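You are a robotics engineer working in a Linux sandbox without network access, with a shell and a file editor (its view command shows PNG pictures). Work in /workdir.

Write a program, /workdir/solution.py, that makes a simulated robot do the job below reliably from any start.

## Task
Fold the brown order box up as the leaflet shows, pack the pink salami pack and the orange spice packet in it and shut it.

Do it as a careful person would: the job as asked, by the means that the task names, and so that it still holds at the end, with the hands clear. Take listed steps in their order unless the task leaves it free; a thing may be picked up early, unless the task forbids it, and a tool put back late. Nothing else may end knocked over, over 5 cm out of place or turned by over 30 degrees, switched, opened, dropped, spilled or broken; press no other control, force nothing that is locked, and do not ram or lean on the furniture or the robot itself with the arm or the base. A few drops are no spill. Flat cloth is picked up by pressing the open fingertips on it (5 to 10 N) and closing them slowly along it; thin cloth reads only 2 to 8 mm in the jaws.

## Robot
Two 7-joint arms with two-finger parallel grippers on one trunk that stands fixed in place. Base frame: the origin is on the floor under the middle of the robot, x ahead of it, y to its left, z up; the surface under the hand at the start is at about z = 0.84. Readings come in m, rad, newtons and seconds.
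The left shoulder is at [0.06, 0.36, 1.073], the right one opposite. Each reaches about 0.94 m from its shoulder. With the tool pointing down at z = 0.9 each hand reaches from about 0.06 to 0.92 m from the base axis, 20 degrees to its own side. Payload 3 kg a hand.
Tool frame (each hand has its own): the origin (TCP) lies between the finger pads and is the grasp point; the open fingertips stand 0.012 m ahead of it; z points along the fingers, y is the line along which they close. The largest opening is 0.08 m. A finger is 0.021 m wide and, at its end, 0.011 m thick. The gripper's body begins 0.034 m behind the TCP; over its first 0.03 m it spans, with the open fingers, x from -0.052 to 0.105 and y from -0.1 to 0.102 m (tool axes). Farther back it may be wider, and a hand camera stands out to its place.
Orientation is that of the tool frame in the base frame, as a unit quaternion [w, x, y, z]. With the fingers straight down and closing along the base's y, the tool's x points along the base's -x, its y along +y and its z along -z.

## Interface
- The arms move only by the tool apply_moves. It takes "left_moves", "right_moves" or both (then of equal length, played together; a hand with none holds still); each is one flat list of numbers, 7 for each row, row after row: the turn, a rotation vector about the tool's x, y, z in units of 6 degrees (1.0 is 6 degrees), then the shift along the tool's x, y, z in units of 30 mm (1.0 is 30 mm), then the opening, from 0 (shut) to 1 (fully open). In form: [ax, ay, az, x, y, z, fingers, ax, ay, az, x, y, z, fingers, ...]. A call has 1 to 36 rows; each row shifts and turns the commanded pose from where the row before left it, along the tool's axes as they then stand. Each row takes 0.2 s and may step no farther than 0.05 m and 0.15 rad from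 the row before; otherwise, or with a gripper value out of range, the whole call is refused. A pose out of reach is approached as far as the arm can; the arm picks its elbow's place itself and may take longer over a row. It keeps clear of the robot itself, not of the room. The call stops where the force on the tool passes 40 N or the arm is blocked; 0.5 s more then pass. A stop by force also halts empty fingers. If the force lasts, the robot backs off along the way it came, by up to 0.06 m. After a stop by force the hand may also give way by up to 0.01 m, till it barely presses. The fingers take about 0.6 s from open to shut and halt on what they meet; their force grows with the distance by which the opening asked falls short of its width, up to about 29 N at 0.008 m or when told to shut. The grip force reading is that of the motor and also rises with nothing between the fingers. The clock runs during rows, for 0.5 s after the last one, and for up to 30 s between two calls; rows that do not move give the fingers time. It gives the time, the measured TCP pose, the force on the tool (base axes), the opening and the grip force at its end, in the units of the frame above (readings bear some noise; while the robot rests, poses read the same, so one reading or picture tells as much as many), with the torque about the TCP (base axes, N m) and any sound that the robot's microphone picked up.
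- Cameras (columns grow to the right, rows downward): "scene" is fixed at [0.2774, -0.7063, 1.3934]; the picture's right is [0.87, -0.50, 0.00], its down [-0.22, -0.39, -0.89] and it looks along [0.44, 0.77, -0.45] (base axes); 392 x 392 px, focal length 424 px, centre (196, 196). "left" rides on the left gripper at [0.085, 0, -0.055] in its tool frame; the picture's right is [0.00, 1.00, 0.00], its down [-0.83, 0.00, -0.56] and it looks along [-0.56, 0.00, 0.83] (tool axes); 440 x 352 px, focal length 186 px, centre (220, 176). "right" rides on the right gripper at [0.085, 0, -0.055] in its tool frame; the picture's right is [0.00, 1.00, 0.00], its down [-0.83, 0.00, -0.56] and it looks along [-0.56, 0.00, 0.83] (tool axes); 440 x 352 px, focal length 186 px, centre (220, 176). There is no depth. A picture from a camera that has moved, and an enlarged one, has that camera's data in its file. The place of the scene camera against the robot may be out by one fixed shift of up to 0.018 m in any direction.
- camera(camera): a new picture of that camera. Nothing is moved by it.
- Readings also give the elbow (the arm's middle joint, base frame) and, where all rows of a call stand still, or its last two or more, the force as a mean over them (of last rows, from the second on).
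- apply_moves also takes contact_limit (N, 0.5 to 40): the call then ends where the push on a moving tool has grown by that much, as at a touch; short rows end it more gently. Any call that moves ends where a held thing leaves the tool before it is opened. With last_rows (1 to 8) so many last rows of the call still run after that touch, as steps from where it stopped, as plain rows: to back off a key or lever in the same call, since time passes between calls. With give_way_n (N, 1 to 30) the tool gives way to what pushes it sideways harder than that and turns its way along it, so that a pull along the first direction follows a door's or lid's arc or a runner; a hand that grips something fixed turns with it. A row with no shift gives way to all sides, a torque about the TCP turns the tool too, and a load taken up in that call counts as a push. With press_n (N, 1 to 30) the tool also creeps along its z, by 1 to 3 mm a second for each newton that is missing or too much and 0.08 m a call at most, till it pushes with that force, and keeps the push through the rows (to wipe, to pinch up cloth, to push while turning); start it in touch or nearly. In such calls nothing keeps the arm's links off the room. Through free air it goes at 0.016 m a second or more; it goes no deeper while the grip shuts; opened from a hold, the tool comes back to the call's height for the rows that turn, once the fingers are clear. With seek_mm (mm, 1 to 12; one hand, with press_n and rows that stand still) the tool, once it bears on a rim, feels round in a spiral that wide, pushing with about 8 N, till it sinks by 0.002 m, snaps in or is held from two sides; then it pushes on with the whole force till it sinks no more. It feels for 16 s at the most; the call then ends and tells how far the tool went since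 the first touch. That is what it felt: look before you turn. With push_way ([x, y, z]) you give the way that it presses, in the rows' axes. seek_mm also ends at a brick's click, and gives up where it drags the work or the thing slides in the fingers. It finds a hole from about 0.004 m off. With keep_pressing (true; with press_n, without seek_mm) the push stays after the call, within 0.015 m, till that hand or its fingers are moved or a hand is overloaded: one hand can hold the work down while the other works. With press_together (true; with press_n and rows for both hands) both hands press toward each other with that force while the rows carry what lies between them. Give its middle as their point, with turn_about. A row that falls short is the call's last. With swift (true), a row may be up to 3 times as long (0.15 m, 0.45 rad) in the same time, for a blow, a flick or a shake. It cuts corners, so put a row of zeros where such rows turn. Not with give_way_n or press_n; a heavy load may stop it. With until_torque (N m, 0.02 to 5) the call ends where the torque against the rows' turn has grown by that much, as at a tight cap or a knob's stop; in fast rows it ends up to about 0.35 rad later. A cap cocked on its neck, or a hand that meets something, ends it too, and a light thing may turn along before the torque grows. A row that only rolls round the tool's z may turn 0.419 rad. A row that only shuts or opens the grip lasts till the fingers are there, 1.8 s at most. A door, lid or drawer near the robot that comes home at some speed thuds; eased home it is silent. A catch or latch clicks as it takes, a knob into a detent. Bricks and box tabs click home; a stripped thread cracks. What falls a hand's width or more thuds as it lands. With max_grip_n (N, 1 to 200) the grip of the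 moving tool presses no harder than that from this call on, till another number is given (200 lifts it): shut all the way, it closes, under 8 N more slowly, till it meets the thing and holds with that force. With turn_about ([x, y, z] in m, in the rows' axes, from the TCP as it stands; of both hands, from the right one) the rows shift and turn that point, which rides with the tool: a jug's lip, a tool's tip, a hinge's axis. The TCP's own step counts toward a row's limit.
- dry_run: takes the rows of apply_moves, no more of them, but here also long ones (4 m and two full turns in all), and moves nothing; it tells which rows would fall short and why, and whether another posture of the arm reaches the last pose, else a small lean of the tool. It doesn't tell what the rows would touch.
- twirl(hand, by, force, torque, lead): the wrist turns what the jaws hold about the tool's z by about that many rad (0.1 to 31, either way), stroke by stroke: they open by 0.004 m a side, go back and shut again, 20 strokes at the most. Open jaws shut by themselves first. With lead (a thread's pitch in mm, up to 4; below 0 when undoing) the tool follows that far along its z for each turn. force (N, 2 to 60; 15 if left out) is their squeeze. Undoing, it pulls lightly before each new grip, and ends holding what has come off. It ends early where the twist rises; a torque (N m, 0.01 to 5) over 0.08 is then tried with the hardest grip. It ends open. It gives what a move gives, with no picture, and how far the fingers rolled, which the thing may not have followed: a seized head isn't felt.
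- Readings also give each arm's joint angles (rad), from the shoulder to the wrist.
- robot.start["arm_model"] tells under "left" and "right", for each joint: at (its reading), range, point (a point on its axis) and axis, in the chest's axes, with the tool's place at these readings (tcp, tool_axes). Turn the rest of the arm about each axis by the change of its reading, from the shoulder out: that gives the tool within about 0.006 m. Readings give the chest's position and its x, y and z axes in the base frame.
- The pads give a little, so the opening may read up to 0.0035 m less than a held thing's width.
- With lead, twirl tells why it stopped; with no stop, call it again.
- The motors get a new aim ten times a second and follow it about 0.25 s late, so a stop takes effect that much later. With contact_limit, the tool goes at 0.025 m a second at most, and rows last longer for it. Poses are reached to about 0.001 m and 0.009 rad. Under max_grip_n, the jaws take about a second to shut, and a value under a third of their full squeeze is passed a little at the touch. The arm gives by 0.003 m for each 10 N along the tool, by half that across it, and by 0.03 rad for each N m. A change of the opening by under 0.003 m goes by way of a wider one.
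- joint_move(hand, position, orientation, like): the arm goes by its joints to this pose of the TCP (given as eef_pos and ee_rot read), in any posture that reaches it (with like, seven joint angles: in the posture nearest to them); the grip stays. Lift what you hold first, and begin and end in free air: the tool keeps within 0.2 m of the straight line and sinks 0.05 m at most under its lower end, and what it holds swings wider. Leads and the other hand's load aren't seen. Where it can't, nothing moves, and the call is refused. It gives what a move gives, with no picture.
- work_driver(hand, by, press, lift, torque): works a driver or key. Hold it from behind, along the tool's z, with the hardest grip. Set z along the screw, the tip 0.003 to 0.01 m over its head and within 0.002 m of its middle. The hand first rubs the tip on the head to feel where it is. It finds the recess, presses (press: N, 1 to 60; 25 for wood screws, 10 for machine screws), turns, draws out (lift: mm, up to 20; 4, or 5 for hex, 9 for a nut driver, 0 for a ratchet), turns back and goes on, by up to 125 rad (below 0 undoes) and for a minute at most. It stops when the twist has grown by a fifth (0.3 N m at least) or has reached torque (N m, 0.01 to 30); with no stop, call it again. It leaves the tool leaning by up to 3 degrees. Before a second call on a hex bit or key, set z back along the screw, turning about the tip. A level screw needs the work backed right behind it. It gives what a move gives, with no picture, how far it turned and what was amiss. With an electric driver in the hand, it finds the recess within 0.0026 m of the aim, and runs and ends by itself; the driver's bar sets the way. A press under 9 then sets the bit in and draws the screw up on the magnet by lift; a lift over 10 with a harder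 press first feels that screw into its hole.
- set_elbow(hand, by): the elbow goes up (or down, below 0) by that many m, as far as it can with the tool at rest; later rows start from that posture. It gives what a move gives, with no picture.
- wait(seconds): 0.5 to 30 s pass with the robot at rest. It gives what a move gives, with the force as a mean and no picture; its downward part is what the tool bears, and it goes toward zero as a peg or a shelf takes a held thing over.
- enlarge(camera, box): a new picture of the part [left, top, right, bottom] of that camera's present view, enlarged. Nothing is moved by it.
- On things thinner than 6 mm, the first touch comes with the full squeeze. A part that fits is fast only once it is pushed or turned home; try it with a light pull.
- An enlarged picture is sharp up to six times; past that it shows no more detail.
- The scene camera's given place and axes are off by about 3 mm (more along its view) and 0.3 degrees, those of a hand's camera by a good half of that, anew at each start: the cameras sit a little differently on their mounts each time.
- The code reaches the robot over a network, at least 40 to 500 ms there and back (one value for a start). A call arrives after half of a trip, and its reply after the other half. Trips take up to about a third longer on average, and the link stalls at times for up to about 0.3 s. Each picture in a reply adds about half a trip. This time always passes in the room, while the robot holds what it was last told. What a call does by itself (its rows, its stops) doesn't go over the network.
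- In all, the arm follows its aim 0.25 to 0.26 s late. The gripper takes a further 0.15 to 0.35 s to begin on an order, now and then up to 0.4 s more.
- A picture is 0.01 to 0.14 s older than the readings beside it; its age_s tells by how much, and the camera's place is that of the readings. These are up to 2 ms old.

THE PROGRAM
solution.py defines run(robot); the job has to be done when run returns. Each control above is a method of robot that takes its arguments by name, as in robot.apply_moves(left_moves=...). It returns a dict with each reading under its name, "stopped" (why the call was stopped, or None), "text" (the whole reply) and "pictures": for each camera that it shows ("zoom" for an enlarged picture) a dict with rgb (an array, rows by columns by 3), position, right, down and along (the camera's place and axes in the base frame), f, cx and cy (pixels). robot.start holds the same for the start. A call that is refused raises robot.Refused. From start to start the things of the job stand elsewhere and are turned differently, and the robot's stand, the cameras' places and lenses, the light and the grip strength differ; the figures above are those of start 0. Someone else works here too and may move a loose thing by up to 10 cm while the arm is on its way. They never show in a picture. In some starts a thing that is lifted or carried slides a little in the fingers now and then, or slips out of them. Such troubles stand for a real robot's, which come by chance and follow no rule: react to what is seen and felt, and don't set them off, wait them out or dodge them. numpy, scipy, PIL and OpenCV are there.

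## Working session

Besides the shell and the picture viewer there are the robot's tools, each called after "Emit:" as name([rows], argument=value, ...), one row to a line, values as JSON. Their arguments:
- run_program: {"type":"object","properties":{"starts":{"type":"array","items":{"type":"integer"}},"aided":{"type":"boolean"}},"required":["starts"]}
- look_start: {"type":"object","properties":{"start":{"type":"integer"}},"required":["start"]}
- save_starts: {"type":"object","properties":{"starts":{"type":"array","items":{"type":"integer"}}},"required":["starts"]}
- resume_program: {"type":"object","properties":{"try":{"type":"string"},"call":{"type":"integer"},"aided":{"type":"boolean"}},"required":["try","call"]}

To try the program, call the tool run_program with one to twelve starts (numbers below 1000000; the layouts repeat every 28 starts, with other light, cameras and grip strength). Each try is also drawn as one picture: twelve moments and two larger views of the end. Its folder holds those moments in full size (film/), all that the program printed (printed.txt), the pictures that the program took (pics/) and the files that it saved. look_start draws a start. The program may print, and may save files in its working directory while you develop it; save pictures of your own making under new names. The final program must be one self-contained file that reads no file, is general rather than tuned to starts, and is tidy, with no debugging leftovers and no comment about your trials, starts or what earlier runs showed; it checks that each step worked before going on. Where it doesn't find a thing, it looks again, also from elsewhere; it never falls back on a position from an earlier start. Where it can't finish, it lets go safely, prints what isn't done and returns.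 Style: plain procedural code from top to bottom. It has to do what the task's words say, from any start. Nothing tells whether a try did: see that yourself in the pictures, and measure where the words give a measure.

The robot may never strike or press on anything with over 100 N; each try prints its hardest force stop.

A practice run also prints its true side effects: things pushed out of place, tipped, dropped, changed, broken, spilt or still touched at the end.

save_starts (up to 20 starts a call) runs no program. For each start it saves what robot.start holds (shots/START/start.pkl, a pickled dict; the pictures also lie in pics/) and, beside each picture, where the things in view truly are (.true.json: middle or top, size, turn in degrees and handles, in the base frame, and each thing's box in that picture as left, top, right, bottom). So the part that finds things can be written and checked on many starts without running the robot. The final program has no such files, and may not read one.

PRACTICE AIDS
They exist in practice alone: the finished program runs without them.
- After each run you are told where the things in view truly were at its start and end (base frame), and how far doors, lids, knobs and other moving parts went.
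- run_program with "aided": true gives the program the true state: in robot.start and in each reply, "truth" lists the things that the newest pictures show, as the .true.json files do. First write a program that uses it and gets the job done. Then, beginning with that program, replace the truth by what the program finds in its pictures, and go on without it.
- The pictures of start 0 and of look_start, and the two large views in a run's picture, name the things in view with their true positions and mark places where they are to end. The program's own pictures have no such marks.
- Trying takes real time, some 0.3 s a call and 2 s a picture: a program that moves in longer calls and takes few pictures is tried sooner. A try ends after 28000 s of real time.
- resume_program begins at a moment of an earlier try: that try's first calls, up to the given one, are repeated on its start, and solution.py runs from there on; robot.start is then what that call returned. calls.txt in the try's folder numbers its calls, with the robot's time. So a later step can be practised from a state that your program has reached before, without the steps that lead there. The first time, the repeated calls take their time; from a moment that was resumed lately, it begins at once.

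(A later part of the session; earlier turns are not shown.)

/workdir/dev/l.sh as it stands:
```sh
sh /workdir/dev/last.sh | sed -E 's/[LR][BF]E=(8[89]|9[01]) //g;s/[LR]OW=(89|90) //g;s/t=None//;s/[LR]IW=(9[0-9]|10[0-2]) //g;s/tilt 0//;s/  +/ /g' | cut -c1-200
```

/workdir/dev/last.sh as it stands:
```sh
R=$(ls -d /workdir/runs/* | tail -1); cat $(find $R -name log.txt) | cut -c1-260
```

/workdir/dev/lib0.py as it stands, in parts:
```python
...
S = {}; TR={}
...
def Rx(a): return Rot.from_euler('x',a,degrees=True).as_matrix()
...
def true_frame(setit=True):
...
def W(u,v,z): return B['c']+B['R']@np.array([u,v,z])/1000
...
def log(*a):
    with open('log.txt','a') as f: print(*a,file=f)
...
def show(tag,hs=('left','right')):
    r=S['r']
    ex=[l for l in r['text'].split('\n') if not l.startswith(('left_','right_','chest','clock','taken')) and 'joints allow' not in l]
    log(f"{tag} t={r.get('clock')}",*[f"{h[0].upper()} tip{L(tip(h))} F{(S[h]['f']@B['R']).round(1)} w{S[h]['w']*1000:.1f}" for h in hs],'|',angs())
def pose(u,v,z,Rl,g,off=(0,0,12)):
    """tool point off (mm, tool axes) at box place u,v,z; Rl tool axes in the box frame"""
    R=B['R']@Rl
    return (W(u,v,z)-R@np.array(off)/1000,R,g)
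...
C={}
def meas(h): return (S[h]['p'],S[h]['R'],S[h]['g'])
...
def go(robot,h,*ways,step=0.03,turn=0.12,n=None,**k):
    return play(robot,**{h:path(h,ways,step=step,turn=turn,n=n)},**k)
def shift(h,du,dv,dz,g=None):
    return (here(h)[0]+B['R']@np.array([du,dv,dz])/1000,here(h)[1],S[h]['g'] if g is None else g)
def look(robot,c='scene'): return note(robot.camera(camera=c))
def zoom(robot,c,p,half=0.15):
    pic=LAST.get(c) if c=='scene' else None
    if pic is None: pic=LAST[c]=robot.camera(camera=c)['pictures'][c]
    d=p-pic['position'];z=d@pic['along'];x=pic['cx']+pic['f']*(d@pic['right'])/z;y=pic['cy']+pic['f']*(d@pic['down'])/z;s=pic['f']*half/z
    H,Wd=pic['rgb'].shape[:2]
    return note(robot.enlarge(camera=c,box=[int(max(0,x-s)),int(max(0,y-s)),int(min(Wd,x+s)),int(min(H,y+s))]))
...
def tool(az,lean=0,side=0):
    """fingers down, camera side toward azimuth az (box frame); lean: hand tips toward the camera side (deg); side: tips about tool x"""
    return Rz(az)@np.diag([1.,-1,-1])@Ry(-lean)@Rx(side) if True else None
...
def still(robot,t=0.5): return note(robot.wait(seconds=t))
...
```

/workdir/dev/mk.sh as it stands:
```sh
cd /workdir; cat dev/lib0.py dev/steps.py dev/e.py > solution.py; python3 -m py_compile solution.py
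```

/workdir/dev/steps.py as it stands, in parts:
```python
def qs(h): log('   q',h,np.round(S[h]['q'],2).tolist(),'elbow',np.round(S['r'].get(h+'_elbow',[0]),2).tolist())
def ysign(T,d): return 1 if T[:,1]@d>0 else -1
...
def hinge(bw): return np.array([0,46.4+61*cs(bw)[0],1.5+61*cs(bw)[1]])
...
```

```bash
cd /workdir; sh dev/l.sh
```

```text
start L tip[-85. -2.4 16.4] F[-2.2 -1.5 15.1] w8.7 R tip[147.5 41.8 194.8] F[-0.1 -0.8 1. ] w28.0 | BW=80 FW=88 LWT=82 L=-51 RWT=81 TF=-1 | box [0. 0.4 1. ] yaw -88.0 
top hold R tip[ 87.6 -15.1 63.9] F[ 1.1 -1.8 14.6] w40.0 | BW=80 FW=88 LWT=82 RLW=98 RWT=81 | box [0. 0.4 1. ] yaw -88.0 
 q right [-0.55, 1.45, 1.42, 1.88, -1.28, 0.8, -0.39] elbow [0]
under L tip[-111.9 72.9 58.4] F[-0.4 0.7 0.7] w79.9 | BW=80 FW=88 LWT=82 RLW=98 RWT=81 | box [0. 0.4 2. ] yaw -88.0 
 q left [-0.12, 0.43, 0.04, 1.99, 0.94, 1.02, -2.26] elbow [0]
upright L tip[-103.5 53.2 99. ] F[-1.5 0.8 0. ] w32.6 | FW=88 LLW=23 LWT=82 L=-19 RLW=98 RWT=81 | box [0. 0.4 5. ] yaw -88.0 tilt 2
pinched L tip[-104. 64.5 99.2] F[-1.2 0.6 -0.1] w2.3 | FW=88 LWT=82 L=-2 RLW=98 RWT=81 | box [-1. 0.4 5. ] yaw -88.0 tilt 2
 q left [-0.16, 0.43, 0.04, 1.9, 0.92, 1.28, -2.05] elbow [0]
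 turned L tip[-98.1 73. 99.7] F[-1.7 -2.8 -0.5] w2.3 | FW=88 LLW=36 LWT=82 L=-33 RLW=98 RWT=80 | box [-0.8 4.4 3. ] yaw -90.0 tilt 1
 q left [-0.01, 0.37, -0.04, 1.94, 0.8, 1.1, -1.17] elbow [0]
 turned L tip[-75.9 58.3 107.2] F[ 1.6 -2.1 -2. ] w2.4 | FW=88 LLW=90 LWT=82 L=-27 RLW=98 RWT=80 | box [-1.8 4.5 3. ] yaw -90.0 tilt 1
 q left [0.46, 0.16, -0.27, 2.28, -0.08, 0.41, 0.29] elbow [0]
open L tip[-76.7 59. 109. ] F[ 0.8 -1.4 -1.6] w12.6 | FW=88 LLW=83 LWT=82 L=-27 RLW=98 RWT=80 | box [-1.8 4.5 4. ] yaw -90.0 tilt 1
 iron 48 90 L tip[-66.4 64.7 114.2] F[-0.6 0.8 0. ] w24.5 | BW=80 FW=88 LLW=87 LWT=82 L=-34 RLW=98 RWT=80 | box [-1.8 4.5 4. ] yaw -90.0 tilt 2
 iron 40 105 L tip[-42.1 70.9 118. ] F[-2. -1.7 0. ] w55.9 | BW=80 FW=88 LLW=101 LWT=82 L=-38 RLW=98 RWT=80 | box [-1.8 4.5 5. ] yaw -90.0 tilt 2
 iron 28 125 L tip[-30.8 83.1 113.3] F[-1.3 -0.8 0.6] w56.0 | BW=80 FW=88 LLW=125 LWT=82 L=-47 RLW=98 RWT=80 TF=-1 | box [-2.7 7.5 5. ] yaw -92.0 tilt 3
 iron 15 145 L tip[-18.1 95. 99.9] F[-1.1 -0.2 0.9] w55.9 | BW=80 FW=88 LLW=165 LWT=82 L=-51 RLW=98 RWT=80 | box [-3.7 9.5 4. ] yaw -93.0 tilt 2
 iron 5 165 L tip[-13.1 102.4 82.6] F[-5.9 1.4 7.1] w56.0 | BW=80 FW=88 LLW=172 LWT=82 L=-69 RLW=98 RWT=80 TF=-1 | box [-2.6 11.5 1. ] yaw -95.0 
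 iron 0 172 L tip[-12.3 104. 74.4] F[-4.5 1.9 7.6] w55.6 | BW=80 FW=88 LLW=172 LWT=82 L=-92 RLW=98 RWT=80 TF=-1 | box [-2.6 11.5 1. ] yaw -95.0 
 iron 12 150 L tip[-17.8 97.2 92.7] F[ 0.1 -0.7 0.6] w55.6 | BW=80 FW=88 LLW=155 LWT=82 L=-60 RLW=98 RWT=80 | box [-2.6 11.5 2. ] yaw -95.0 
 iron 25 120 L tip[-33.7 84.7 111.6] F[-0.9 -1.1 0.1] w55.7 | BW=80 FW=88 LLW=114 LWT=82 L=-46 RLW=98 RWT=80 TF=-1 | box [-2.6 11.5 2. ] yaw -95.0 
 iron 32 85 L tip[-54.4 76.7 118.3] F[-0.3 -0.9 1.1] w55.5 | BW=80 FW=88 LLW=97 LWT=82 L=-46 RLW=98 RWT=80 | box [-2.6 11.5 2. ] yaw -95.0 
 q left [0.3, 0.2, -0.11, 2.19, 0.57, 0.48, -0.2] elbow [0]
wing done L tip[-134.2 47.3 198.3] F[-0.3 -0.9 0.5] w55.5 R tip[ 87.8 -13.9 61.9] F[ 0.7 -0.7 19. ] w39.9 | BW=80 FW=88 LLW=97 LWT=82 L=-46 RLW=98 RWT=80 | box [-2.6 11.5 1. ] yaw -95.0 
behind L tip[ -6.2 173.4 104. ] F[-0.1 -0.8 -0.3] w47.7 | BW=80 FW=88 LLW=97 LWT=82 L=-57 RLW=98 RWT=80 TF=-1 | box [0. 0. 2.] yaw -95.0 
 q left [0.26, 0.68, -0.04, 1.39, 0.22, 1.06, -1.55] elbow [0]
raised L tip[ -6.4 55.7 174.2] F[ 0.9 0.2 -0.1] w24.1 | BW=91 FW=88 LLW=97 LWT=81 L=-10 RLW=98 RWT=80 TF=1 | box [ 0.1 -1. 2. ] yaw -94.0 
pinched L tip[ -6.6 63.2 176.3] F[ 0.1 -0.2 0.3] w2.1 | BW=91 FW=88 LLW=97 LWT=81 L=-11 RLW=98 RWT=80 TF=8 | box [0. 0. 2.] yaw -95.0 
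folded L tip[ -7.5 129.3 109. ] F[0.9 3. 3.2] w2.1 | BW=83 FW=88 LLW=97 LWT=81 L=-67 RLW=98 RWT=80 TF=100 | box [0. 0. 1.] yaw -95.0 
 q left [0.26, 0.38, 0.02, 2.02, 0.27, 0.28, -1.66] elbow [0]
open L tip[ -7.7 128.8 111.4] F[-0.2 1. 2.1] w12.6 | BW=82 FW=88 LLW=97 LWT=81 L=-58 RLW=98 RWT=80 TF=87 | box [0. 0. 1.] yaw -95.0 
 iron 15 100 L tip[ -9.3 114.5 106.7] F[0.7 3.6 3.3] w32.9 | BW=84 FW=88 LLW=97 LWT=81 L=-61 RLW=98 RWT=80 TF=86 | box [-0.9 -1.1 1. ] yaw -94.0 
 iron 10 115 L tip[-10.5 84.9 99.9] F[-0.7 7. 4. ] w80.0 | BW=91 FW=88 LLW=97 LWT=81 L=-72 RLW=98 RWT=80 TF=83 | box [-0.6 -4.1 1. ] yaw -93.0 
 iron 3 135 L tip[-13.6 77.5 91.1] F[-7. 7.6 4.9] w80.0 | BW=91 FW=88 LLW=97 LWT=81 L=-81 RLW=98 RWT=80 TF=111 | box [ 0.8 -9. 1. ] yaw -91.0 
 iron -4 155 L tip[-16.9 73.8 76.1] F[-11. 17.1 4.5] w80.1 | BW=91 FW=88 LLW=97 LWT=81 L=-91 RLW=98 RWT=80 TF=116 | box [ 2.2 -13.9 1. ] yaw -89.0 
 iron -10 172 L tip[-18.3 70.8 65.5] F[-12.8 24.6 14.3] w80.1 | BW=91 FW=88 LLW=97 LWT=81 L=-98 RLW=98 RWT=80 TF=116 | box [ 2.6 -17.8 1. ] yaw -88.0 
 iron 3 150 L tip[-13.8 70. 77.9] F[-5.6 5.8 2.7] w80.0 | BW=91 FW=88 LLW=97 LWT=81 L=-88 RLW=98 RWT=80 TF=116 | box [ 2.5 -16.8 1. ] yaw -88.0 
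 iron 15 120 L tip[ -9.5 73.8 104.3] F[-0.7 0.5 0.6] w80.0 | BW=91 FW=88 LLW=97 LWT=81 L=-71 RLW=98 RWT=80 TF=81 | box [ 1.3 -14.9 1. ] yaw -88.0 
 iron 25 90 L tip[ -9.8 80.6 124.3] F[ 0.1 -0.1 -0.2] w80.0 | BW=91 FW=88 LLW=97 LWT=81 L=-58 RLW=98 RWT=80 TF=63 | box [ 1.3 -14.9 1. ] yaw -88.0 
 iron 28 75 L tip[ -9.3 85.6 137.6] F[0. 0. 0.6] w80.0 | BW=91 FW=88 LLW=97 LWT=81 L=-52 RLW=98 RWT=80 TF=63 | box [ 1.3 -14.9 1. ] yaw -88.0 
 q left [0.24, 0.32, 0.01, 1.89, 0.2, 0.83, -1.55] elbow [0]
tuck done L tip[ -9.6 94.7 182.1] F[-0.4 0.4 -0.8] w80.0 R tip[ 92.9 -16.9 61.1] F[ 2.6 -4.7 16.9] w40.0 | BW=91 FW=88 LLW=97 LWT=81 L=-52 RLW=98 RWT=80 TF=63 | box [ 1.3 -14.9 1. ] yaw -88.0 
behind L tip[-10.7 156.8 94.9] F[ 2.1 5.9 11.8] w0.0 | BW=91 FW=88 LLW=97 LWT=81 L=-65 RLW=98 RWT=80 TF=116 | box [ 0.3 -0.2 1. ] yaw -88.0 
 q left [0.22, 0.56, -0.03, 1.6, 0.22, 0.97, -1.46] elbow [0]
 shut 60 L tip[ -9.4 110.6 130.5] F[-0.3 0.7 0.3] w0.0 | BW=91 FW=88 LLW=97 LWT=81 L=-27 RLW=98 RWT=80 TF=90 | box [ 0.3 -0.2 1. ] yaw -88.0 
 shut 90 L tip[ -8.7 64.6 137.3] F[-0.3 0.9 0.2] w0.0 | BW=91 FW=88 LLW=97 LWT=81 L=1 RLW=98 RWT=80 TF=67 | box [ 0.3 -0.2 1. ] yaw -88.0 
 shut 105 L tip[ -9.7 42.6 131.1] F[-0.5 -0.2 -0.8] w0.0 | BW=91 FW=88 LLW=97 LWT=81 L=16 RLW=98 RWT=80 TF=67 | box [ 0.3 -0.2 2. ] yaw -88.0 
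 shut 115 L tip[ -9.4 29.9 125.2] F[-0.2 0. -0.6] w0.0 | BW=91 FW=88 LLW=97 LWT=81 L=25 RLW=98 RWT=80 TF=67 | box [ 0.3 -0.2 1. ] yaw -88.0 
 shut 125 L tip[ -9.7 18.4 117.7] F[-1.1 1.5 -0.5] w0.0 | BW=91 FW=88 LLW=97 LWT=81 L=35 RLW=98 RWT=80 TF=67 | box [0.3 0.8 1. ] yaw -88.0 
 shut 133 L tip[ -9.7 9.6 111.6] F[-0.5 2.1 0.3] w0.0 | BW=91 FW=88 LLW=97 LWT=81 L=44 RLW=98 RWT=80 TF=67 | box [ 0.3 -0.2 1. ] yaw -88.0 
 shut 140 L tip[ -9.4 2.3 105.1] F[-1. 0.9 1. ] w0.0 | BW=91 FW=88 LLW=97 LWT=81 L=52 RWT=80 TF=67 | box [ 0.3 -0.2 1. ] yaw -88.0 
 shut 146 L tip[-9.5 -2.9 98.5] F[1.1 2. 1.6] w0.0 | BW=91 FW=88 LLW=97 LWT=81 L=59 RWT=80 TF=67 | box [-0.7 -0.2 1. ] yaw -88.0 
 shut 152 L tip[-10.3 -8. 92.8] F[0.1 1.5 0.8] w0.0 | BW=91 FW=88 LLW=97 LWT=81 L=66 RWT=80 TF=67 | box [-0.7 -0.2 1. ] yaw -88.0 
 shut 160 L tip[ -9.7 -13.6 83.1] F[-0.8 1.3 1.1] w0.0 | BW=91 FW=88 LLW=97 LWT=81 L=74 RWT=80 TF=67 | box [-0.7 -0.2 1. ] yaw -88.0 
 shut 170 L tip[ -9.9 -16.6 72.4] F[-0.5 2.3 4.2] w0.0 | BW=91 FW=88 LLW=97 LWT=81 L=83 RWT=80 TF=54 | box [-0.7 -0.2 1. ] yaw -88.0 
 shut 177 L tip[ -9.9 -17.1 68.1] F[ 2. 3.1 13.3] w0.0 | BW=91 FW=91 LLW=97 LWT=81 L=86 RWT=80 TF=43 | box [-0.7 -0.2 1. ] yaw -88.0 
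 shut 181 L tip[ -9.9 -17.1 67.8] F[ 0.5 2. 22. ] w0.0 | BW=91 FW=91 LLW=97 LWT=81 L=86 RWT=80 TF=40 | box [-0.7 -0.2 1. ] yaw -88.0 
lifted L tip[-10.1 -20.3 71.2] F[0.3 1.6 1.7] w0.0 | BW=91 FW=91 LLW=97 LWT=81 L=84 RWT=80 TF=54 | box [-0.7 -1.2 1. ] yaw -87.0 
lifted L tip[-10.2 -20.5 130.5] F[0.7 0.7 0.4] w0.0 | BW=91 FW=91 LLW=97 LWT=81 L=45 RLW=98 RWT=80 TF=54 | box [-0.7 -1.2 1. ] yaw -87.0 
```

```bash
cd /workdir
cat >> dev/steps.py <<'E'
def tuck_in(robot,h,bw,e0,tf0):
    H=hinge(bw); T0=tool(180); sy=ysign(T0,[0,1,0]); U=np.array([-10,0,0])
    def V(e,tf,d,phi,w=None,lift=0):
        F=H+U+Rx(e)@[0,89.7,0]+Rx(e+tf)@[0,d,-1.5-lift]; n=Rx(e)@[0,0,-1]; y=Rx(phi)@[0,1,0]
        if w is None: w=((H+U-F)@n+1.5)/(y@n)
        w=min(80,w); V.r=(F+w*y-H)@Rx(e)@[0,1,0]
        return pose(*F,Rx(phi)@T0,w/80,(0,-w/2*sy,12))
    go(robot,h,V(e0,tf0,40,0,80,40),V(e0,tf0,40,0,80,8),step=.02); look(robot); show('over',[h]); qs(h)
    for w in ((e0,75,38,0,80),(e0,95,36,4,80),(138,111,34,10),(146,112,32,14),(154,110,32,14)):
        go(robot,h,V(*w),step=.005); look(robot); show('  V %d %d'%w[:2],[h])
    r=V.r; log(r); qs(h)
    Q=lambda e,phi:pose(*(H+U+Rx(e)@[0,r,-1.5]),Rx(phi)@T0,1,(0,40*sy,12))
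    for w in ((156,4),(165,0),(173,0),(178,0),(182,0),(186,0)):
        go(robot,h,Q(*w),step=.005,turn=.04); look(robot); show('  down %d'%w[0],[h])
    go(robot,h,shift(h,0,0,10),step=.003); look(robot); show('lifted',[h])
    go(robot,h,shift(h,0,0,60),step=.01); look(robot); show('lifted',[h])
E
cat > dev/e.py <<'E'
def main(robot):
    look(robot); true_frame()
    S['left']['g']=0; S['right']['g']=.5; show('start')
    go(robot,'left',shift('left',0,0,40,1))
    tuck_in(robot,'left',91,136,54)
    go(robot,'left',shift('left',-120,0,100))
    C['right']=meas('right'); go(robot,'right',shift('right',0,0,10),shift('right',80,0,100)); still(robot,3); look(robot); show('end')
    zoom(robot,'scene',W(0,0,40),.12)
E
sh dev/mk.sh
```

```text
(no output)
```

Emit:
resume_program(try="051_start14", call=463, aided=true)

```text
start 14: the program ran to its end; ended at 504 s after 36 calls; force stops 0; side effects: none; picture: runs/052_start14/film.png
truly, at the start (base frame, m): brown order box middle [0.607, 0.181, 0.841], turned -86.0 degrees; pink salami pack middle [0.621, -0.201, 0.853], turned -22.0 degrees; brown order box inside top [0.611, 0.181, 0.843], turned -86.0 degrees; orange spice packet middle [0.662, -0.13, 0.852], turned -31.0 degrees; small steel tray middle [0.639, -0.165, 0.846], turned -26.0 degrees; brown order box right inner wall middle [0.619, -0.004, 0.841], turned to -0.0 degrees (shut 90.0, open 0.0); brown order box right wall top middle [0.617, 0.028, 0.841], turned to -0.0 degrees (shut 90.0, open 0.0); brown order box right front ear middle [0.539, 0.071, 0.841], turned to -0.0 degrees (shut 90.0, open 0.0); brown order box left front ear middle [0.525, 0.281, 0.841], turned to -0.0 degrees (shut 90.0, open 0.0);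 brown order box right outer wall middle [0.615, 0.062, 0.841], turned to -0.0 degrees (shut 90.0, open 0.0); brown order box left outer wall middle [0.599, 0.3, 0.841], turned to -0.0 degrees (shut 90.0, open 0.0); brown order box front wall middle [0.531, 0.176, 0.841], turned to 0.0 degrees (shut 90.0, open 0.0); brown order box left wall top middle [0.597, 0.334, 0.841], turned to -0.0 degrees (shut 90.0, open 0.0); brown order box left inner wall middle [0.595, 0.366, 0.841], turned to -0.0 degrees (shut 90.0, open 0.0); brown order box right back ear middle [0.689, 0.081, 0.841], turned to 0.0 degrees (shut 90.0, open 0.0); brown order box left back ear middle [0.676, 0.291, 0.841], turned to 0.0 degrees (shut 90.0, open 0.0)
truly, at the end (base frame, m): brown order box middle [0.583, 0.18, 0.841], turned -89.0 degrees; pink salami pack middle [0.621, -0.201, 0.853], turned -22.0 degrees; orange spice packet middle [0.662, -0.13, 0.852], turned -31.0 degrees; brown order box right lid wing middle [0.583, 0.106, 0.916], turned to 98.1 degrees (shut 90.0, open 0.0); brown order box right wall top middle [0.585, 0.095, 0.903], turned to 80.4 degrees (shut 90.0, open 0.0); brown order box right outer wall middle [0.586, 0.092, 0.872], turned to 89.6 degrees (shut 90.0, open 0.0); brown order box right inner wall middle [0.585, 0.099, 0.874], turned to 98.9 degrees (shut 90.0, open 0.0); brown order box left lid wing middle [0.579, 0.255, 0.916], turned to 96.6 degrees (shut 90.0, open 0.0); brown order box tuck flap middle [0.535, 0.179, 0.957], turned to 54.1 degrees (shut 90.0, open 0.0); brown order box left wall top middle [0.581, 0.266, 0.903], turned to 80.6 degrees (shut 90.0, open 0.0); brown order box lid middle [0.595, 0.181, 0.933], turned to 46.8 degrees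 (shut 90.0, open 0.0); brown order box left front ear middle [0.556, 0.265, 0.87], turned to 89.4 degrees (shut 90.0, open 0.0); brown order box left inner wall middle [0.581, 0.262, 0.874], turned to 98.6 degrees (shut 90.0, open 0.0); brown order box left outer wall middle [0.581, 0.269, 0.872], turned to 89.6 degrees (shut 90.0, open 0.0); brown order box front wall middle [0.538, 0.179, 0.872], turned to 91.2 degrees (shut 90.0, open 0.0); brown order box back wall middle [0.629, 0.182, 0.872], turned to 91.2 degrees (shut 90.0, open 0.0)
truly, parts that move: brown order box right inner wall turns from 90 (shut) to 0 (open) degrees: -0 at the start, -0 to 98.9 on the way, 98.9 at the end; brown order box right wall top turns from 90 (shut) to 0 (open) degrees: -0 at the start, -0 to 80.6 on the way, 80.4 at the end; brown order box right front ear turns from 90 (shut) to 0 (open) degrees: -0 at the start, -0 to -0 on the way, -0 at the end; brown order box left front ear turns from 90 (shut) to 0 (open) degrees: -0 at the start, -0 to 89.4 on the way, 89.4 at the end; brown order box right outer wall turns from 90 (shut) to 0 (open) degrees: -0 at the start, -0 to 90.4 on the way, 89.6 at the end; brown order box left outer wall turns from 90 (shut) to 0 (open) degrees: -0 at the start, -0 to 89.8 on the way, 89.6 at the end; brown order box front wall turns from 90 (shut) to 0 (open) degrees: 0 at the start, 0 to 91.3 on the way, 91.2 at the end; brown order box left wall top turns from 90 (shut) to 0 (open) degrees: -0 at the start, -0 to 82.1 on the way, 80.6 at the end
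```

```bash
cd /workdir; sh dev/l.sh
```

```text
start L tip[ -9.6 -18.7 130.8] F[ 0.7 0.5 -0.4] w0.0 R tip[ 91.9 -12.4 60.4] F[ 1.4 -1.9 18.1] w40.1 | BW=91 FW=91 LLW=97 LWT=81 L=45 RLW=98 RWT=80 TF=54 | box [0.3 0.1 1. ] yaw -87.0 
over L tip[-10. -20.4 127.3] F[ 0.4 -0. -0.6] w79.7 | BW=91 FW=91 LLW=97 LWT=81 L=45 RLW=98 RWT=80 TF=54 | box [0.3 0.1 1. ] yaw -87.0 
 q left [0.27, 0.05, 0.06, 2.26, 0.0, 0.83, -1.19] elbow [0]
 V 136 75 L tip[-10.1 -12.5 106.5] F[ 0.7 -1.4 0.4] w79.5 | BW=91 FW=91 LLW=97 LWT=81 L=46 RLW=98 RWT=80 TF=74 | box [0.3 0.1 1. ] yaw -87.0 
 V 136 95 L tip[ -9.6 -4. 100.6] F[ 0.3 -1.4 0.2] w79.5 | BW=90 FW=91 LLW=97 LWT=81 L=46 RLW=98 RWT=80 TF=92 | box [0.3 0.1 1. ] yaw -87.0 
 V 138 111 L tip[ -9.1 -14.8 95.5] F[-0.5 -1.1 1.8] w42.6 | BW=83 FW=91 LLW=97 LWT=81 L=61 RLW=98 RWT=80 TF=91 | box [0.3 0.1 1. ] yaw -87.0 
 V 146 112 L tip[ -9.9 -17.3 87.3] F[ 0.1 -1.1 3. ] w43.1 | BW=82 FW=91 LLW=97 LWT=81 L=69 RLW=98 RWT=80 TF=89 | box [0.3 0.1 1. ] yaw -87.0 
 V 154 110 L tip[ -9.3 -17.5 81.3] F[ 0.5 -7.4 12.3] w43.0 | BW=88 FW=91 LLW=97 LWT=81 L=68 RLW=98 RWT=80 TF=91 | box [0.6 5.1 1. ] yaw -89.0 
41.92963253785621
 q left [0.3, 0.08, 0.03, 2.44, -0.23, 0.4, -1.0] elbow [0]
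 down 156 L tip[ -9.5 -33. 78.2] F[-0.3 1.7 1.4] w79.8 | BW=91 FW=91 LLW=97 LWT=81 L=67 RLW=98 RWT=80 TF=67 | box [0.5 4.1 1. ] yaw -89.0 
 down 165 L tip[ -9.5 -35. 75.1] F[-0.8 -0.9 2.2] w79.7 | BW=91 FW=91 LLW=97 LWT=81 L=75 RLW=98 RWT=80 TF=67 | box [0.5 4.1 1. ] yaw -89.0 
 down 173 L tip[ -9.7 -36.6 68.7] F[ 0.6 -0.7 1.9] w79.7 | BW=91 FW=91 LLW=97 LWT=81 L=83 RLW=98 RWT=80 TF=67 | box [0.5 4.1 1. ] yaw -89.0 
 down 178 L tip[-10.1 -36.6 66.9] F[ 0.2 -1.9 4.2] w79.6 | BW=91 FW=91 LLW=97 LWT=81 L=85 RLW=98 RWT=80 TF=62 | box [0.5 4.1 1. ] yaw -89.0 
 down 182 L tip[-10. -36.5 66.2] F[-0.8 -3.6 10.1] w79.5 | BW=91 FW=91 LLW=97 LWT=81 L=85 RLW=98 RWT=80 TF=57 | box [0.5 4.1 1. ] yaw -89.0 
 down 186 L tip[ -9.9 -36.2 65.6] F[-2.5 -5.5 13.6] w79.3 | BW=91 FW=91 LLW=97 LWT=81 L=86 RLW=98 RWT=80 TF=53 | box [0.5 4.1 1. ] yaw -89.0 
lifted L tip[-10.1 -36.4 70. ] F[-0.2 0.7 1.4] w80.2 | BW=91 FW=91 LLW=97 LWT=81 L=81 RLW=98 RWT=80 TF=54 | box [0.5 4.1 1. ] yaw -89.0 
lifted L tip[-10.5 -37. 128.6] F[-0.3 0.1 -0.7] w80.2 | BW=91 FW=91 LLW=97 LWT=81 L=47 RLW=98 RWT=80 TF=54 | box [0.5 4.1 1. ] yaw -89.0 
end L tip[-130.2 -35.9 228.2] F[ 0.1 -0. -0.1] w80.2 R tip[171. -12.9 152. ] F[-0. -0. 0.1] w40.3 | FW=91 LLW=97 LWT=81 L=47 RLW=98 RWT=80 TF=54 | box [0.5 4.1 1. ] yaw -89.0 
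```

```bash
cd /workdir; ls; ls runs | tail -5; cat dev/lib0.py
```

```text
__pycache__
dev
pics
runs
shots
solution.py
start0
tmp
048_start14
049_start14
050_start14
051_start14
052_start14
import numpy as np, cv2, time, pickle
from scipy.spatial.transform import Rotation as Rot
np.set_printoptions(precision=1, suppress=True, linewidth=200)
class Halt(Exception): pass
S = {}; TR={}
B = dict(c=np.array([0,0,0.84]),R=np.eye(3))
PIV={'front wall':(0,-46.4),'back wall':(0,46.4),'left outer wall':(-88.3,0),'right outer wall':(88.3,0)}
def Rz(a): return Rot.from_euler('z',a,degrees=True).as_matrix()
def Ry(a): return Rot.from_euler('y',a,degrees=True).as_matrix()
def Rx(a): return Rot.from_euler('x',a,degrees=True).as_matrix()
DOWN=np.array([[-1.,0,0],[0,1,0],[0,0,-1]])
def note(r):
    for h in ('left','right'):
        if h+'_eef_pos' in r:
            q=r[h+'_ee_rot']
            S[h]=dict(p=np.array(r[h+'_eef_pos']),R=Rot.from_quat([q[1],q[2],q[3],q[0]]).as_matrix(),w=r[h+'_gripper_width'],f=np.array(r.get(h+'_mean force',r[h+'_ft_force'])),g=S.get(h,{}).get('g',r[h+'_gripper_width']/0.08),q=r[h+'_joint angles'],gf=r[h+'_grasp_force'])
    if 'truth' in r:
        tt=r['truth']
        tt=tt['things'] if isinstance(tt,dict) else tt
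        for t in TR.values(): t['old']=True
        for t in tt: TR[t['name'].replace('brown order box ','')]=t
    S['r']=r
    return r
def true_frame(setit=True):
    b=TR['brown order box']; c=np.array(b['centre']); a=b['yaw']
    P=[];Q=[]
    for n,l in PIV.items():
        if n in TR and not TR[n].get('old'): P.append(l);Q.append(TR[n]['pivot'][:2])
    if len(P):
        Q=np.array(Q)-(np.array(P)/1000)@Rz(a)[:2,:2].T
        c[:2]=(Q.sum(0)+c[:2])/(len(P)+1)
    c[2]=0.84
    if setit: B['c']=c;B['R']=Rz(a)
    return c,a
def W(u,v,z): return B['c']+B['R']@np.array([u,v,z])/1000
def L(p): return (p-B['c'])@B['R']*1000
SH=lambda n:''.join(w[0] for w in n.split()).upper() if n not in('left wall top','right wall top') else n[0].upper()+'WT'
def angs():
    s=' '.join(f"{SH(n)}={t['now']:.0f}" for n,t in sorted(TR.items()) if 'now' in t and not t.get('old') and abs(t['now'])>0.6)
    b=TR.get('brown order box')
    if b and not b.get('old'): s+=f" | box {L(np.array(b['centre']))} yaw {b['yaw']} tilt {b.get('tilt')}"
    return s
def log(*a):
    with open('log.txt','a') as f: print(*a,file=f)
def tip(h): return S[h]['p']+S[h]['R'][:,2]*0.012
def show(tag,hs=('left','right')):
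    r=S['r']
    ex=[l for l in r['text'].split('\n') if not l.startswith(('left_','right_','chest','clock','taken')) and 'joints allow' not in l]
    log(f"{tag} t={r.get('clock')}",*[f"{h[0].upper()} tip{L(tip(h))} F{(S[h]['f']@B['R']).round(1)} w{S[h]['w']*1000:.1f}" for h in hs],'|',angs())
def pose(u,v,z,Rl,g,off=(0,0,12)):
    """tool point off (mm, tool axes) at box place u,v,z; Rl tool axes in the box frame"""
    R=B['R']@Rl
    return (W(u,v,z)-R@np.array(off)/1000,R,g)
def line(a,b,step=0.03,turn=0.12,n=None):
    rv=Rot.from_matrix(a[1].T@b[1]).as_rotvec()
    if n is None: n=int(max(1,np.ceil(np.linalg.norm(b[0]-a[0])/step),np.ceil(np.linalg.norm(rv)/turn)))
    return [(a[0]+(b[0]-a[0])*k/n,a[1]@Rot.from_rotvec(rv*k/n).as_matrix(),b[2]) for k in range(1,n+1)]
C={}
def meas(h): return (S[h]['p'],S[h]['R'],S[h]['g'])
def here(h): return C.get(h) or meas(h)
def path(h,ways,**k):
    out=[];a=here(h)
    for b in ways: out+=line(a,b,**k);a=b
    return out
def rows(a,ps):
    out=[]
    for b in ps:
        out+=list(Rot.from_matrix(a[1].T@b[1]).as_rotvec()/np.radians(6))+list(a[1].T@(b[0]-a[0])/0.03)+[min(1,max(0,b[2]))];a=b
    return [float(x) for x in out]
def play(robot,left=None,right=None,**k):
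    P={h:path(h,p,step=0.048,turn=0.145) for h,p in (('left',left),('right',right)) if p}
    n=max(len(p) for p in P.values())
    for p in P.values(): p+=[p[-1]]*(n-len(p))
    for i in range(0,n,36):
        r=robot.apply_moves(**{h+'_moves':rows(here(h) if i==0 else p[i-1],p[i:i+36]) for h,p in P.items()},**k)
        for h,p in P.items(): S[h]['g']=p[i:i+36][-1][2]
        note(r)
        ex=[l for l in r['text'].split('\n') if not l.startswith(('left_','right_','chest','clock','taken')) and 'force on the tool changed' not in l and 'times;' not in l and 'stops so far' not in l and 'joints allow' not in l and l.strip()]
        if ex: log('   !!',[e[:110] for e in ex])
        for h,p in P.items():
            C[h]=p[i:i+36][-1]
            if r['stopped'] or 'out of reach' in r['text']: C[h]=meas(h)
            elif 'press_n' in k:
                m=meas(h); C[h]=(m[0]-S[h]['f']*np.array([.15,.15,.3])/1000,C[h][1],m[2])
        if r['stopped'] and 'contact_limit' not in k: show('STOP'); raise Halt
        if r['stopped']: break
    return r
def go(robot,h,*ways,step=0.03,turn=0.12,n=None,**k):
    return play(robot,**{h:path(h,ways,step=step,turn=turn,n=n)},**k)
def shift(h,du,dv,dz,g=None):
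    return (here(h)[0]+B['R']@np.array([du,dv,dz])/1000,here(h)[1],S[h]['g'] if g is None else g)
def look(robot,c='scene'): return note(robot.camera(camera=c))
def zoom(robot,c,p,half=0.15):
    pic=LAST.get(c) if c=='scene' else None
    if pic is None: pic=LAST[c]=robot.camera(camera=c)['pictures'][c]
    d=p-pic['position'];z=d@pic['along'];x=pic['cx']+pic['f']*(d@pic['right'])/z;y=pic['cy']+pic['f']*(d@pic['down'])/z;s=pic['f']*half/z
    H,Wd=pic['rgb'].shape[:2]
    return note(robot.enlarge(camera=c,box=[int(max(0,x-s)),int(max(0,y-s)),int(min(Wd,x+s)),int(min(H,y+s))]))
LAST={}
def tool(az,lean=0,side=0):
    """fingers down, camera side toward azimuth az (box frame); lean: hand tips toward the camera side (deg); side: tips about tool x"""
    return Rz(az)@np.diag([1.,-1,-1])@Ry(-lean)@Rx(side) if True else None
def Fb(h): return S[h]['f']@B['R']
def still(robot,t=0.5): return note(robot.wait(seconds=t))
def press(robot,h,force,n=6):
    """keep pressing straight down"""
    R=here(h)[1]
    r=robot.apply_moves(**{h+'_moves':[0,0,0,0,0,0,S[h]['g']]*n},press_n=force,push_way=[float(x) for x in R.T@[0,0,-1]],keep_pressing=True)
    note(r);m=meas(h);C[h]=(m[0]-np.array([0,0,force*.00046]),R,m[2]);return r
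def hold(robot,h,u,v,Rl,g,off,force=22,z=3):
    """press tool point off on the card"""
    go(robot,h,pose(u,v,z+3,Rl,g,off),step=0.02)
    press(robot,h,force,8)
    show('hold '+h,[h])
def err(h,ps): return ((S[h]['p']-ps[0])@B['R']*1000).round(1),np.degrees(Rot.from_matrix(ps[1].T@S[h]['R']).as_rotvec()).round(1)
def exact(robot,h,ps,**k):
    go(robot,h,ps,**k)
    for i in range(3):
        log('   err',*err(h,ps))
        if np.linalg.norm(S[h]['p']-ps[0])<0.0004: break
        C[h]=meas(h);go(robot,h,ps)
def pt(h,off): return L(S[h]['p']+S[h]['R']@np.array(off)/1000)
def R2(a): return np.array([[np.cos(a),-np.sin(a)],[np.sin(a),np.cos(a)]])
SHOULDER={'left':np.array([.06,.36]),'right':np.array([.06,-.36])}
HALF=[(12,-107.5),(85,-107.5),(102,-103.5),(127.5,-88.5),(127.5,-48),(149,-48),(216,-41.5),(216,41.5),(149,48),(127.5,48),(127.5,88.5),(102,103.5),(100,117),(128,147),(128,172),(77,190),(72,197),(72,232),(66,245),(52,251)]
OUT=np.array(HALF+[(-u,v) for u,v in HALF[::-1]],float)
COM=np.array([0,50.]);RHO=120.
PUSH=[(s*u,v,s*a,b) for s in(1,-1) for u,v,a,b in [(40,251,0,-1),(72,222,-1,0),(128,160,-1,0),(108,179,-.33,-.94),(127.5,-72,-1,0),(65,-107.5,0,1),(216,-22,-1,0),(216,22,-1,0),(198,42,0,-1),(198,-42,0,1),(155,44,0,-1),(155,-44,0,1)]]+[(0,251,0,-1)]
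def pushed(c,a,k,s):
    """blank pose after pushing edge place k by s mm"""
    p=np.array(PUSH[k][:2])-COM;n=np.array(PUSH[k][2:],float);m=p[0]*n[1]-p[1]*n[0]
    t=s/(1+m*m/RHO**2);w=t*m/RHO**2
    com=c+R2(a)@COM+R2(a+w/2)@n*t*np.sinc(w/2/np.pi)
    return com-R2(a+w)@COM,a+w
def plan_push(c,a,cg,ag,bad):
    cost=lambda c,a:np.sum((c+R2(a)@COM-cg-R2(ag)@COM)**2)+(RHO*(a-ag))**2*1.5+bad(c,a)
    best=(cost(c,a)*0.9,None,0)
    for k in range(len(PUSH)):
        for s in (6,12,20,30,45,60,80,100,125,150):
            c2,a2=pushed(c,a,k,s)
            if max(np.linalg.norm(x+R2(y)@(np.array(PUSH[k][:2])-20*np.array(PUSH[k][2:]))-SHOULDER['left']*1000) for x,y in((c,a),(c2,a2)))>790 or abs(a2-a)>0.6 or bad(c2,a2)>bad(c,a)+300: break
            best=min(best,(cost(c2,a2),k,s),key=lambda b:b[0])
    return best[1:]
def do_push(robot,k,s,z=0.6):
    c,a=B['c'][:2]*1000,np.arctan2(B['R'][1,0],B['R'][0,0]);Rw=Rz(180)@np.diag([1.,-1,-1])
    def at(s,gap,z):
        c2,a2=pushed(c,a,k,s);n=R2(a2)@PUSH[k][2:];p=c2+R2(a2)@PUSH[k][:2]-n*(gap+9*abs(n[0])+14*abs(n[1]))
        return (np.r_[p/1000,0.84+(z+12)/1000],Rw,0)
    go(robot,'left',at(0,8,40),step=0.045); go(robot,'left',at(0,8,6),at(0,8,z),step=0.02)
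    play(robot,left=[at(0,0,z)]+[at(x,0,z) for x in np.linspace(0,s,int(s/12)+2)[1:]]+[at(s,0,z),at(s,6,z),at(s,8,40)])
    return pushed(c,a,k,s)
def arrange(robot,cg,ag,edge,tray):
    def bad(c,a):
        P=c+OUT@R2(a).T
        return 100*max(0,135-np.linalg.norm(P-tray,axis=1).min())**2+100*max(0,edge+60-(c+R2(a)@COM)[0])**2
    for i in range(14):
        look(robot);true_frame();c,a=B['c'][:2]*1000,np.arctan2(B['R'][1,0],B['R'][0,0])
        log('blank',c,np.degrees(a))
        if np.linalg.norm(c-cg)<9 and abs(a-ag)<0.07: break
        k,s=plan_push(c,a,cg,ag,bad)
        if k is None: break
        c2,a2=do_push(robot,k,s); log('  push',PUSH[k],s,'expect',c2,round(np.degrees(a2)))
def cs(a): return np.cos(np.radians(a)),np.sin(np.radians(a))
def pplay(robot,h,ps,force,way):
    """rows with a steady push along way (box frame)"""
    return play(robot,**{h:ps},press_n=force,push_way=[float(x) for x in here(h)[1].T@B['R']@way])
def about(ps,piv,axis,a):
    """pose turned about a line of the box frame"""
    r=Rot.from_rotvec(B['R']@np.array(axis,float)*np.radians(a)).as_matrix();p=W(*piv)
    return (p+r@(ps[0]-p),r@ps[1],ps[2])
def grip(robot,h,g,**k):
    a=here(h);return play(robot,**{h:[(a[0],a[1],g)]},**k)
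def A(n):
    for k,t in TR.items():
        if 'now' in t and SH(k)==n: return t['now']
def side_poses(s):
    """named paths for side s (-1 left, +1 right), with the card angles expected"""
    n='L' if s<0 else 'R'; out=90-90*s; O={}
    def ysign(T,d): return 1 if T[:,1]@d>0 else -1
    # back ear: hand turns with the ear
    T=tool(out,lean=33); sy=ysign(T,[0,1,0])
    p0=pose(s*110,49,27,T,0.3,(0,12*sy,10))
    O['hook']=[(about(p0,(s*84.9,46.4,0),(0,0,-s),e),{n+'BE':e}) for e in (0,20,40,60,75)]
    T=tool(-90,lean=25); sy=ysign(T,[-s,0,0])
    O['stroke']=[(pose(s*a,36,30,T,0,(-9,14*sy,12)),{n+'BE':e}) for a,e in ((135,36),(100,36),(87,90),(62,155))]
    T=tool(-90); sy=ysign(T,[-s,0,0])
    O['front']=[(pose(s*a,v,27,T,0,(9,14*sy,12)),{n+'BE':87,n+'FE':e}) for a,v,e in ((103,-72,0),(103,-34,65),(62,-34,155))]
    e={n+'BE':87,n+'FE':87}
    O['lift']=[(pose(s*a,-22,z,T,0,(0,14*sy,12)),{**e,n+'WT':f,n+'IW':f,n+'OW':o}) for a,z,f,o in ((217,1,0,0),(200,45,16,8))]
    O['roll']=[(pose(s*a,-5,z,T,g,(0,(g*40+k)*sy,12)),{**e,n+'WT':f,n+'IW':f,n+'OW':o}) for a,z,g,k,f,o in ((155,90,.6,14,12,45),(82,112,.6,14,8,90),(52,66,.5,0,45,90),(62,25,.4,0,75,90),(80,25,.12,0,90,90))]
    return O
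def front_pose(s,a,lean=30,u=58):
    c,si=cs(a);return pose(s*u,-46.4-48*c,1.5+48*si,Rx(90-a)@tool(90-90*s,lean=lean),0,(0,0,0))
def quat(R): q=Rot.from_matrix(R).as_quat(); return [float(q[3]),*map(float,q[:3])]
def jmove(robot,h,ps,like):
    r=note(robot.joint_move(hand=h,position=[float(x) for x in ps[0]],orientation=quat(ps[1]),like=[float(x) for x in like])); C[h]=meas(h); log('   jmove',S[h]['q'],r['stopped']); return r
def back_off(ps,d,dz=0,g=None): return (ps[0]-ps[1][:,2]*d/1000+[0,0,dz/1000],ps[1],ps[2] if g is None else g)
def fpose(s,a,g=0,r=50,up=0):
    c,si=cs(a);return pose(s*62,-46.4-r*c,1.5+up+r*si,Rx(90-a)@tool(90-90*s,lean=35),g,(0,0,0))

def run(robot):
    try: note(robot.start); main(robot)
    except Halt: look(robot); show('halted')
```

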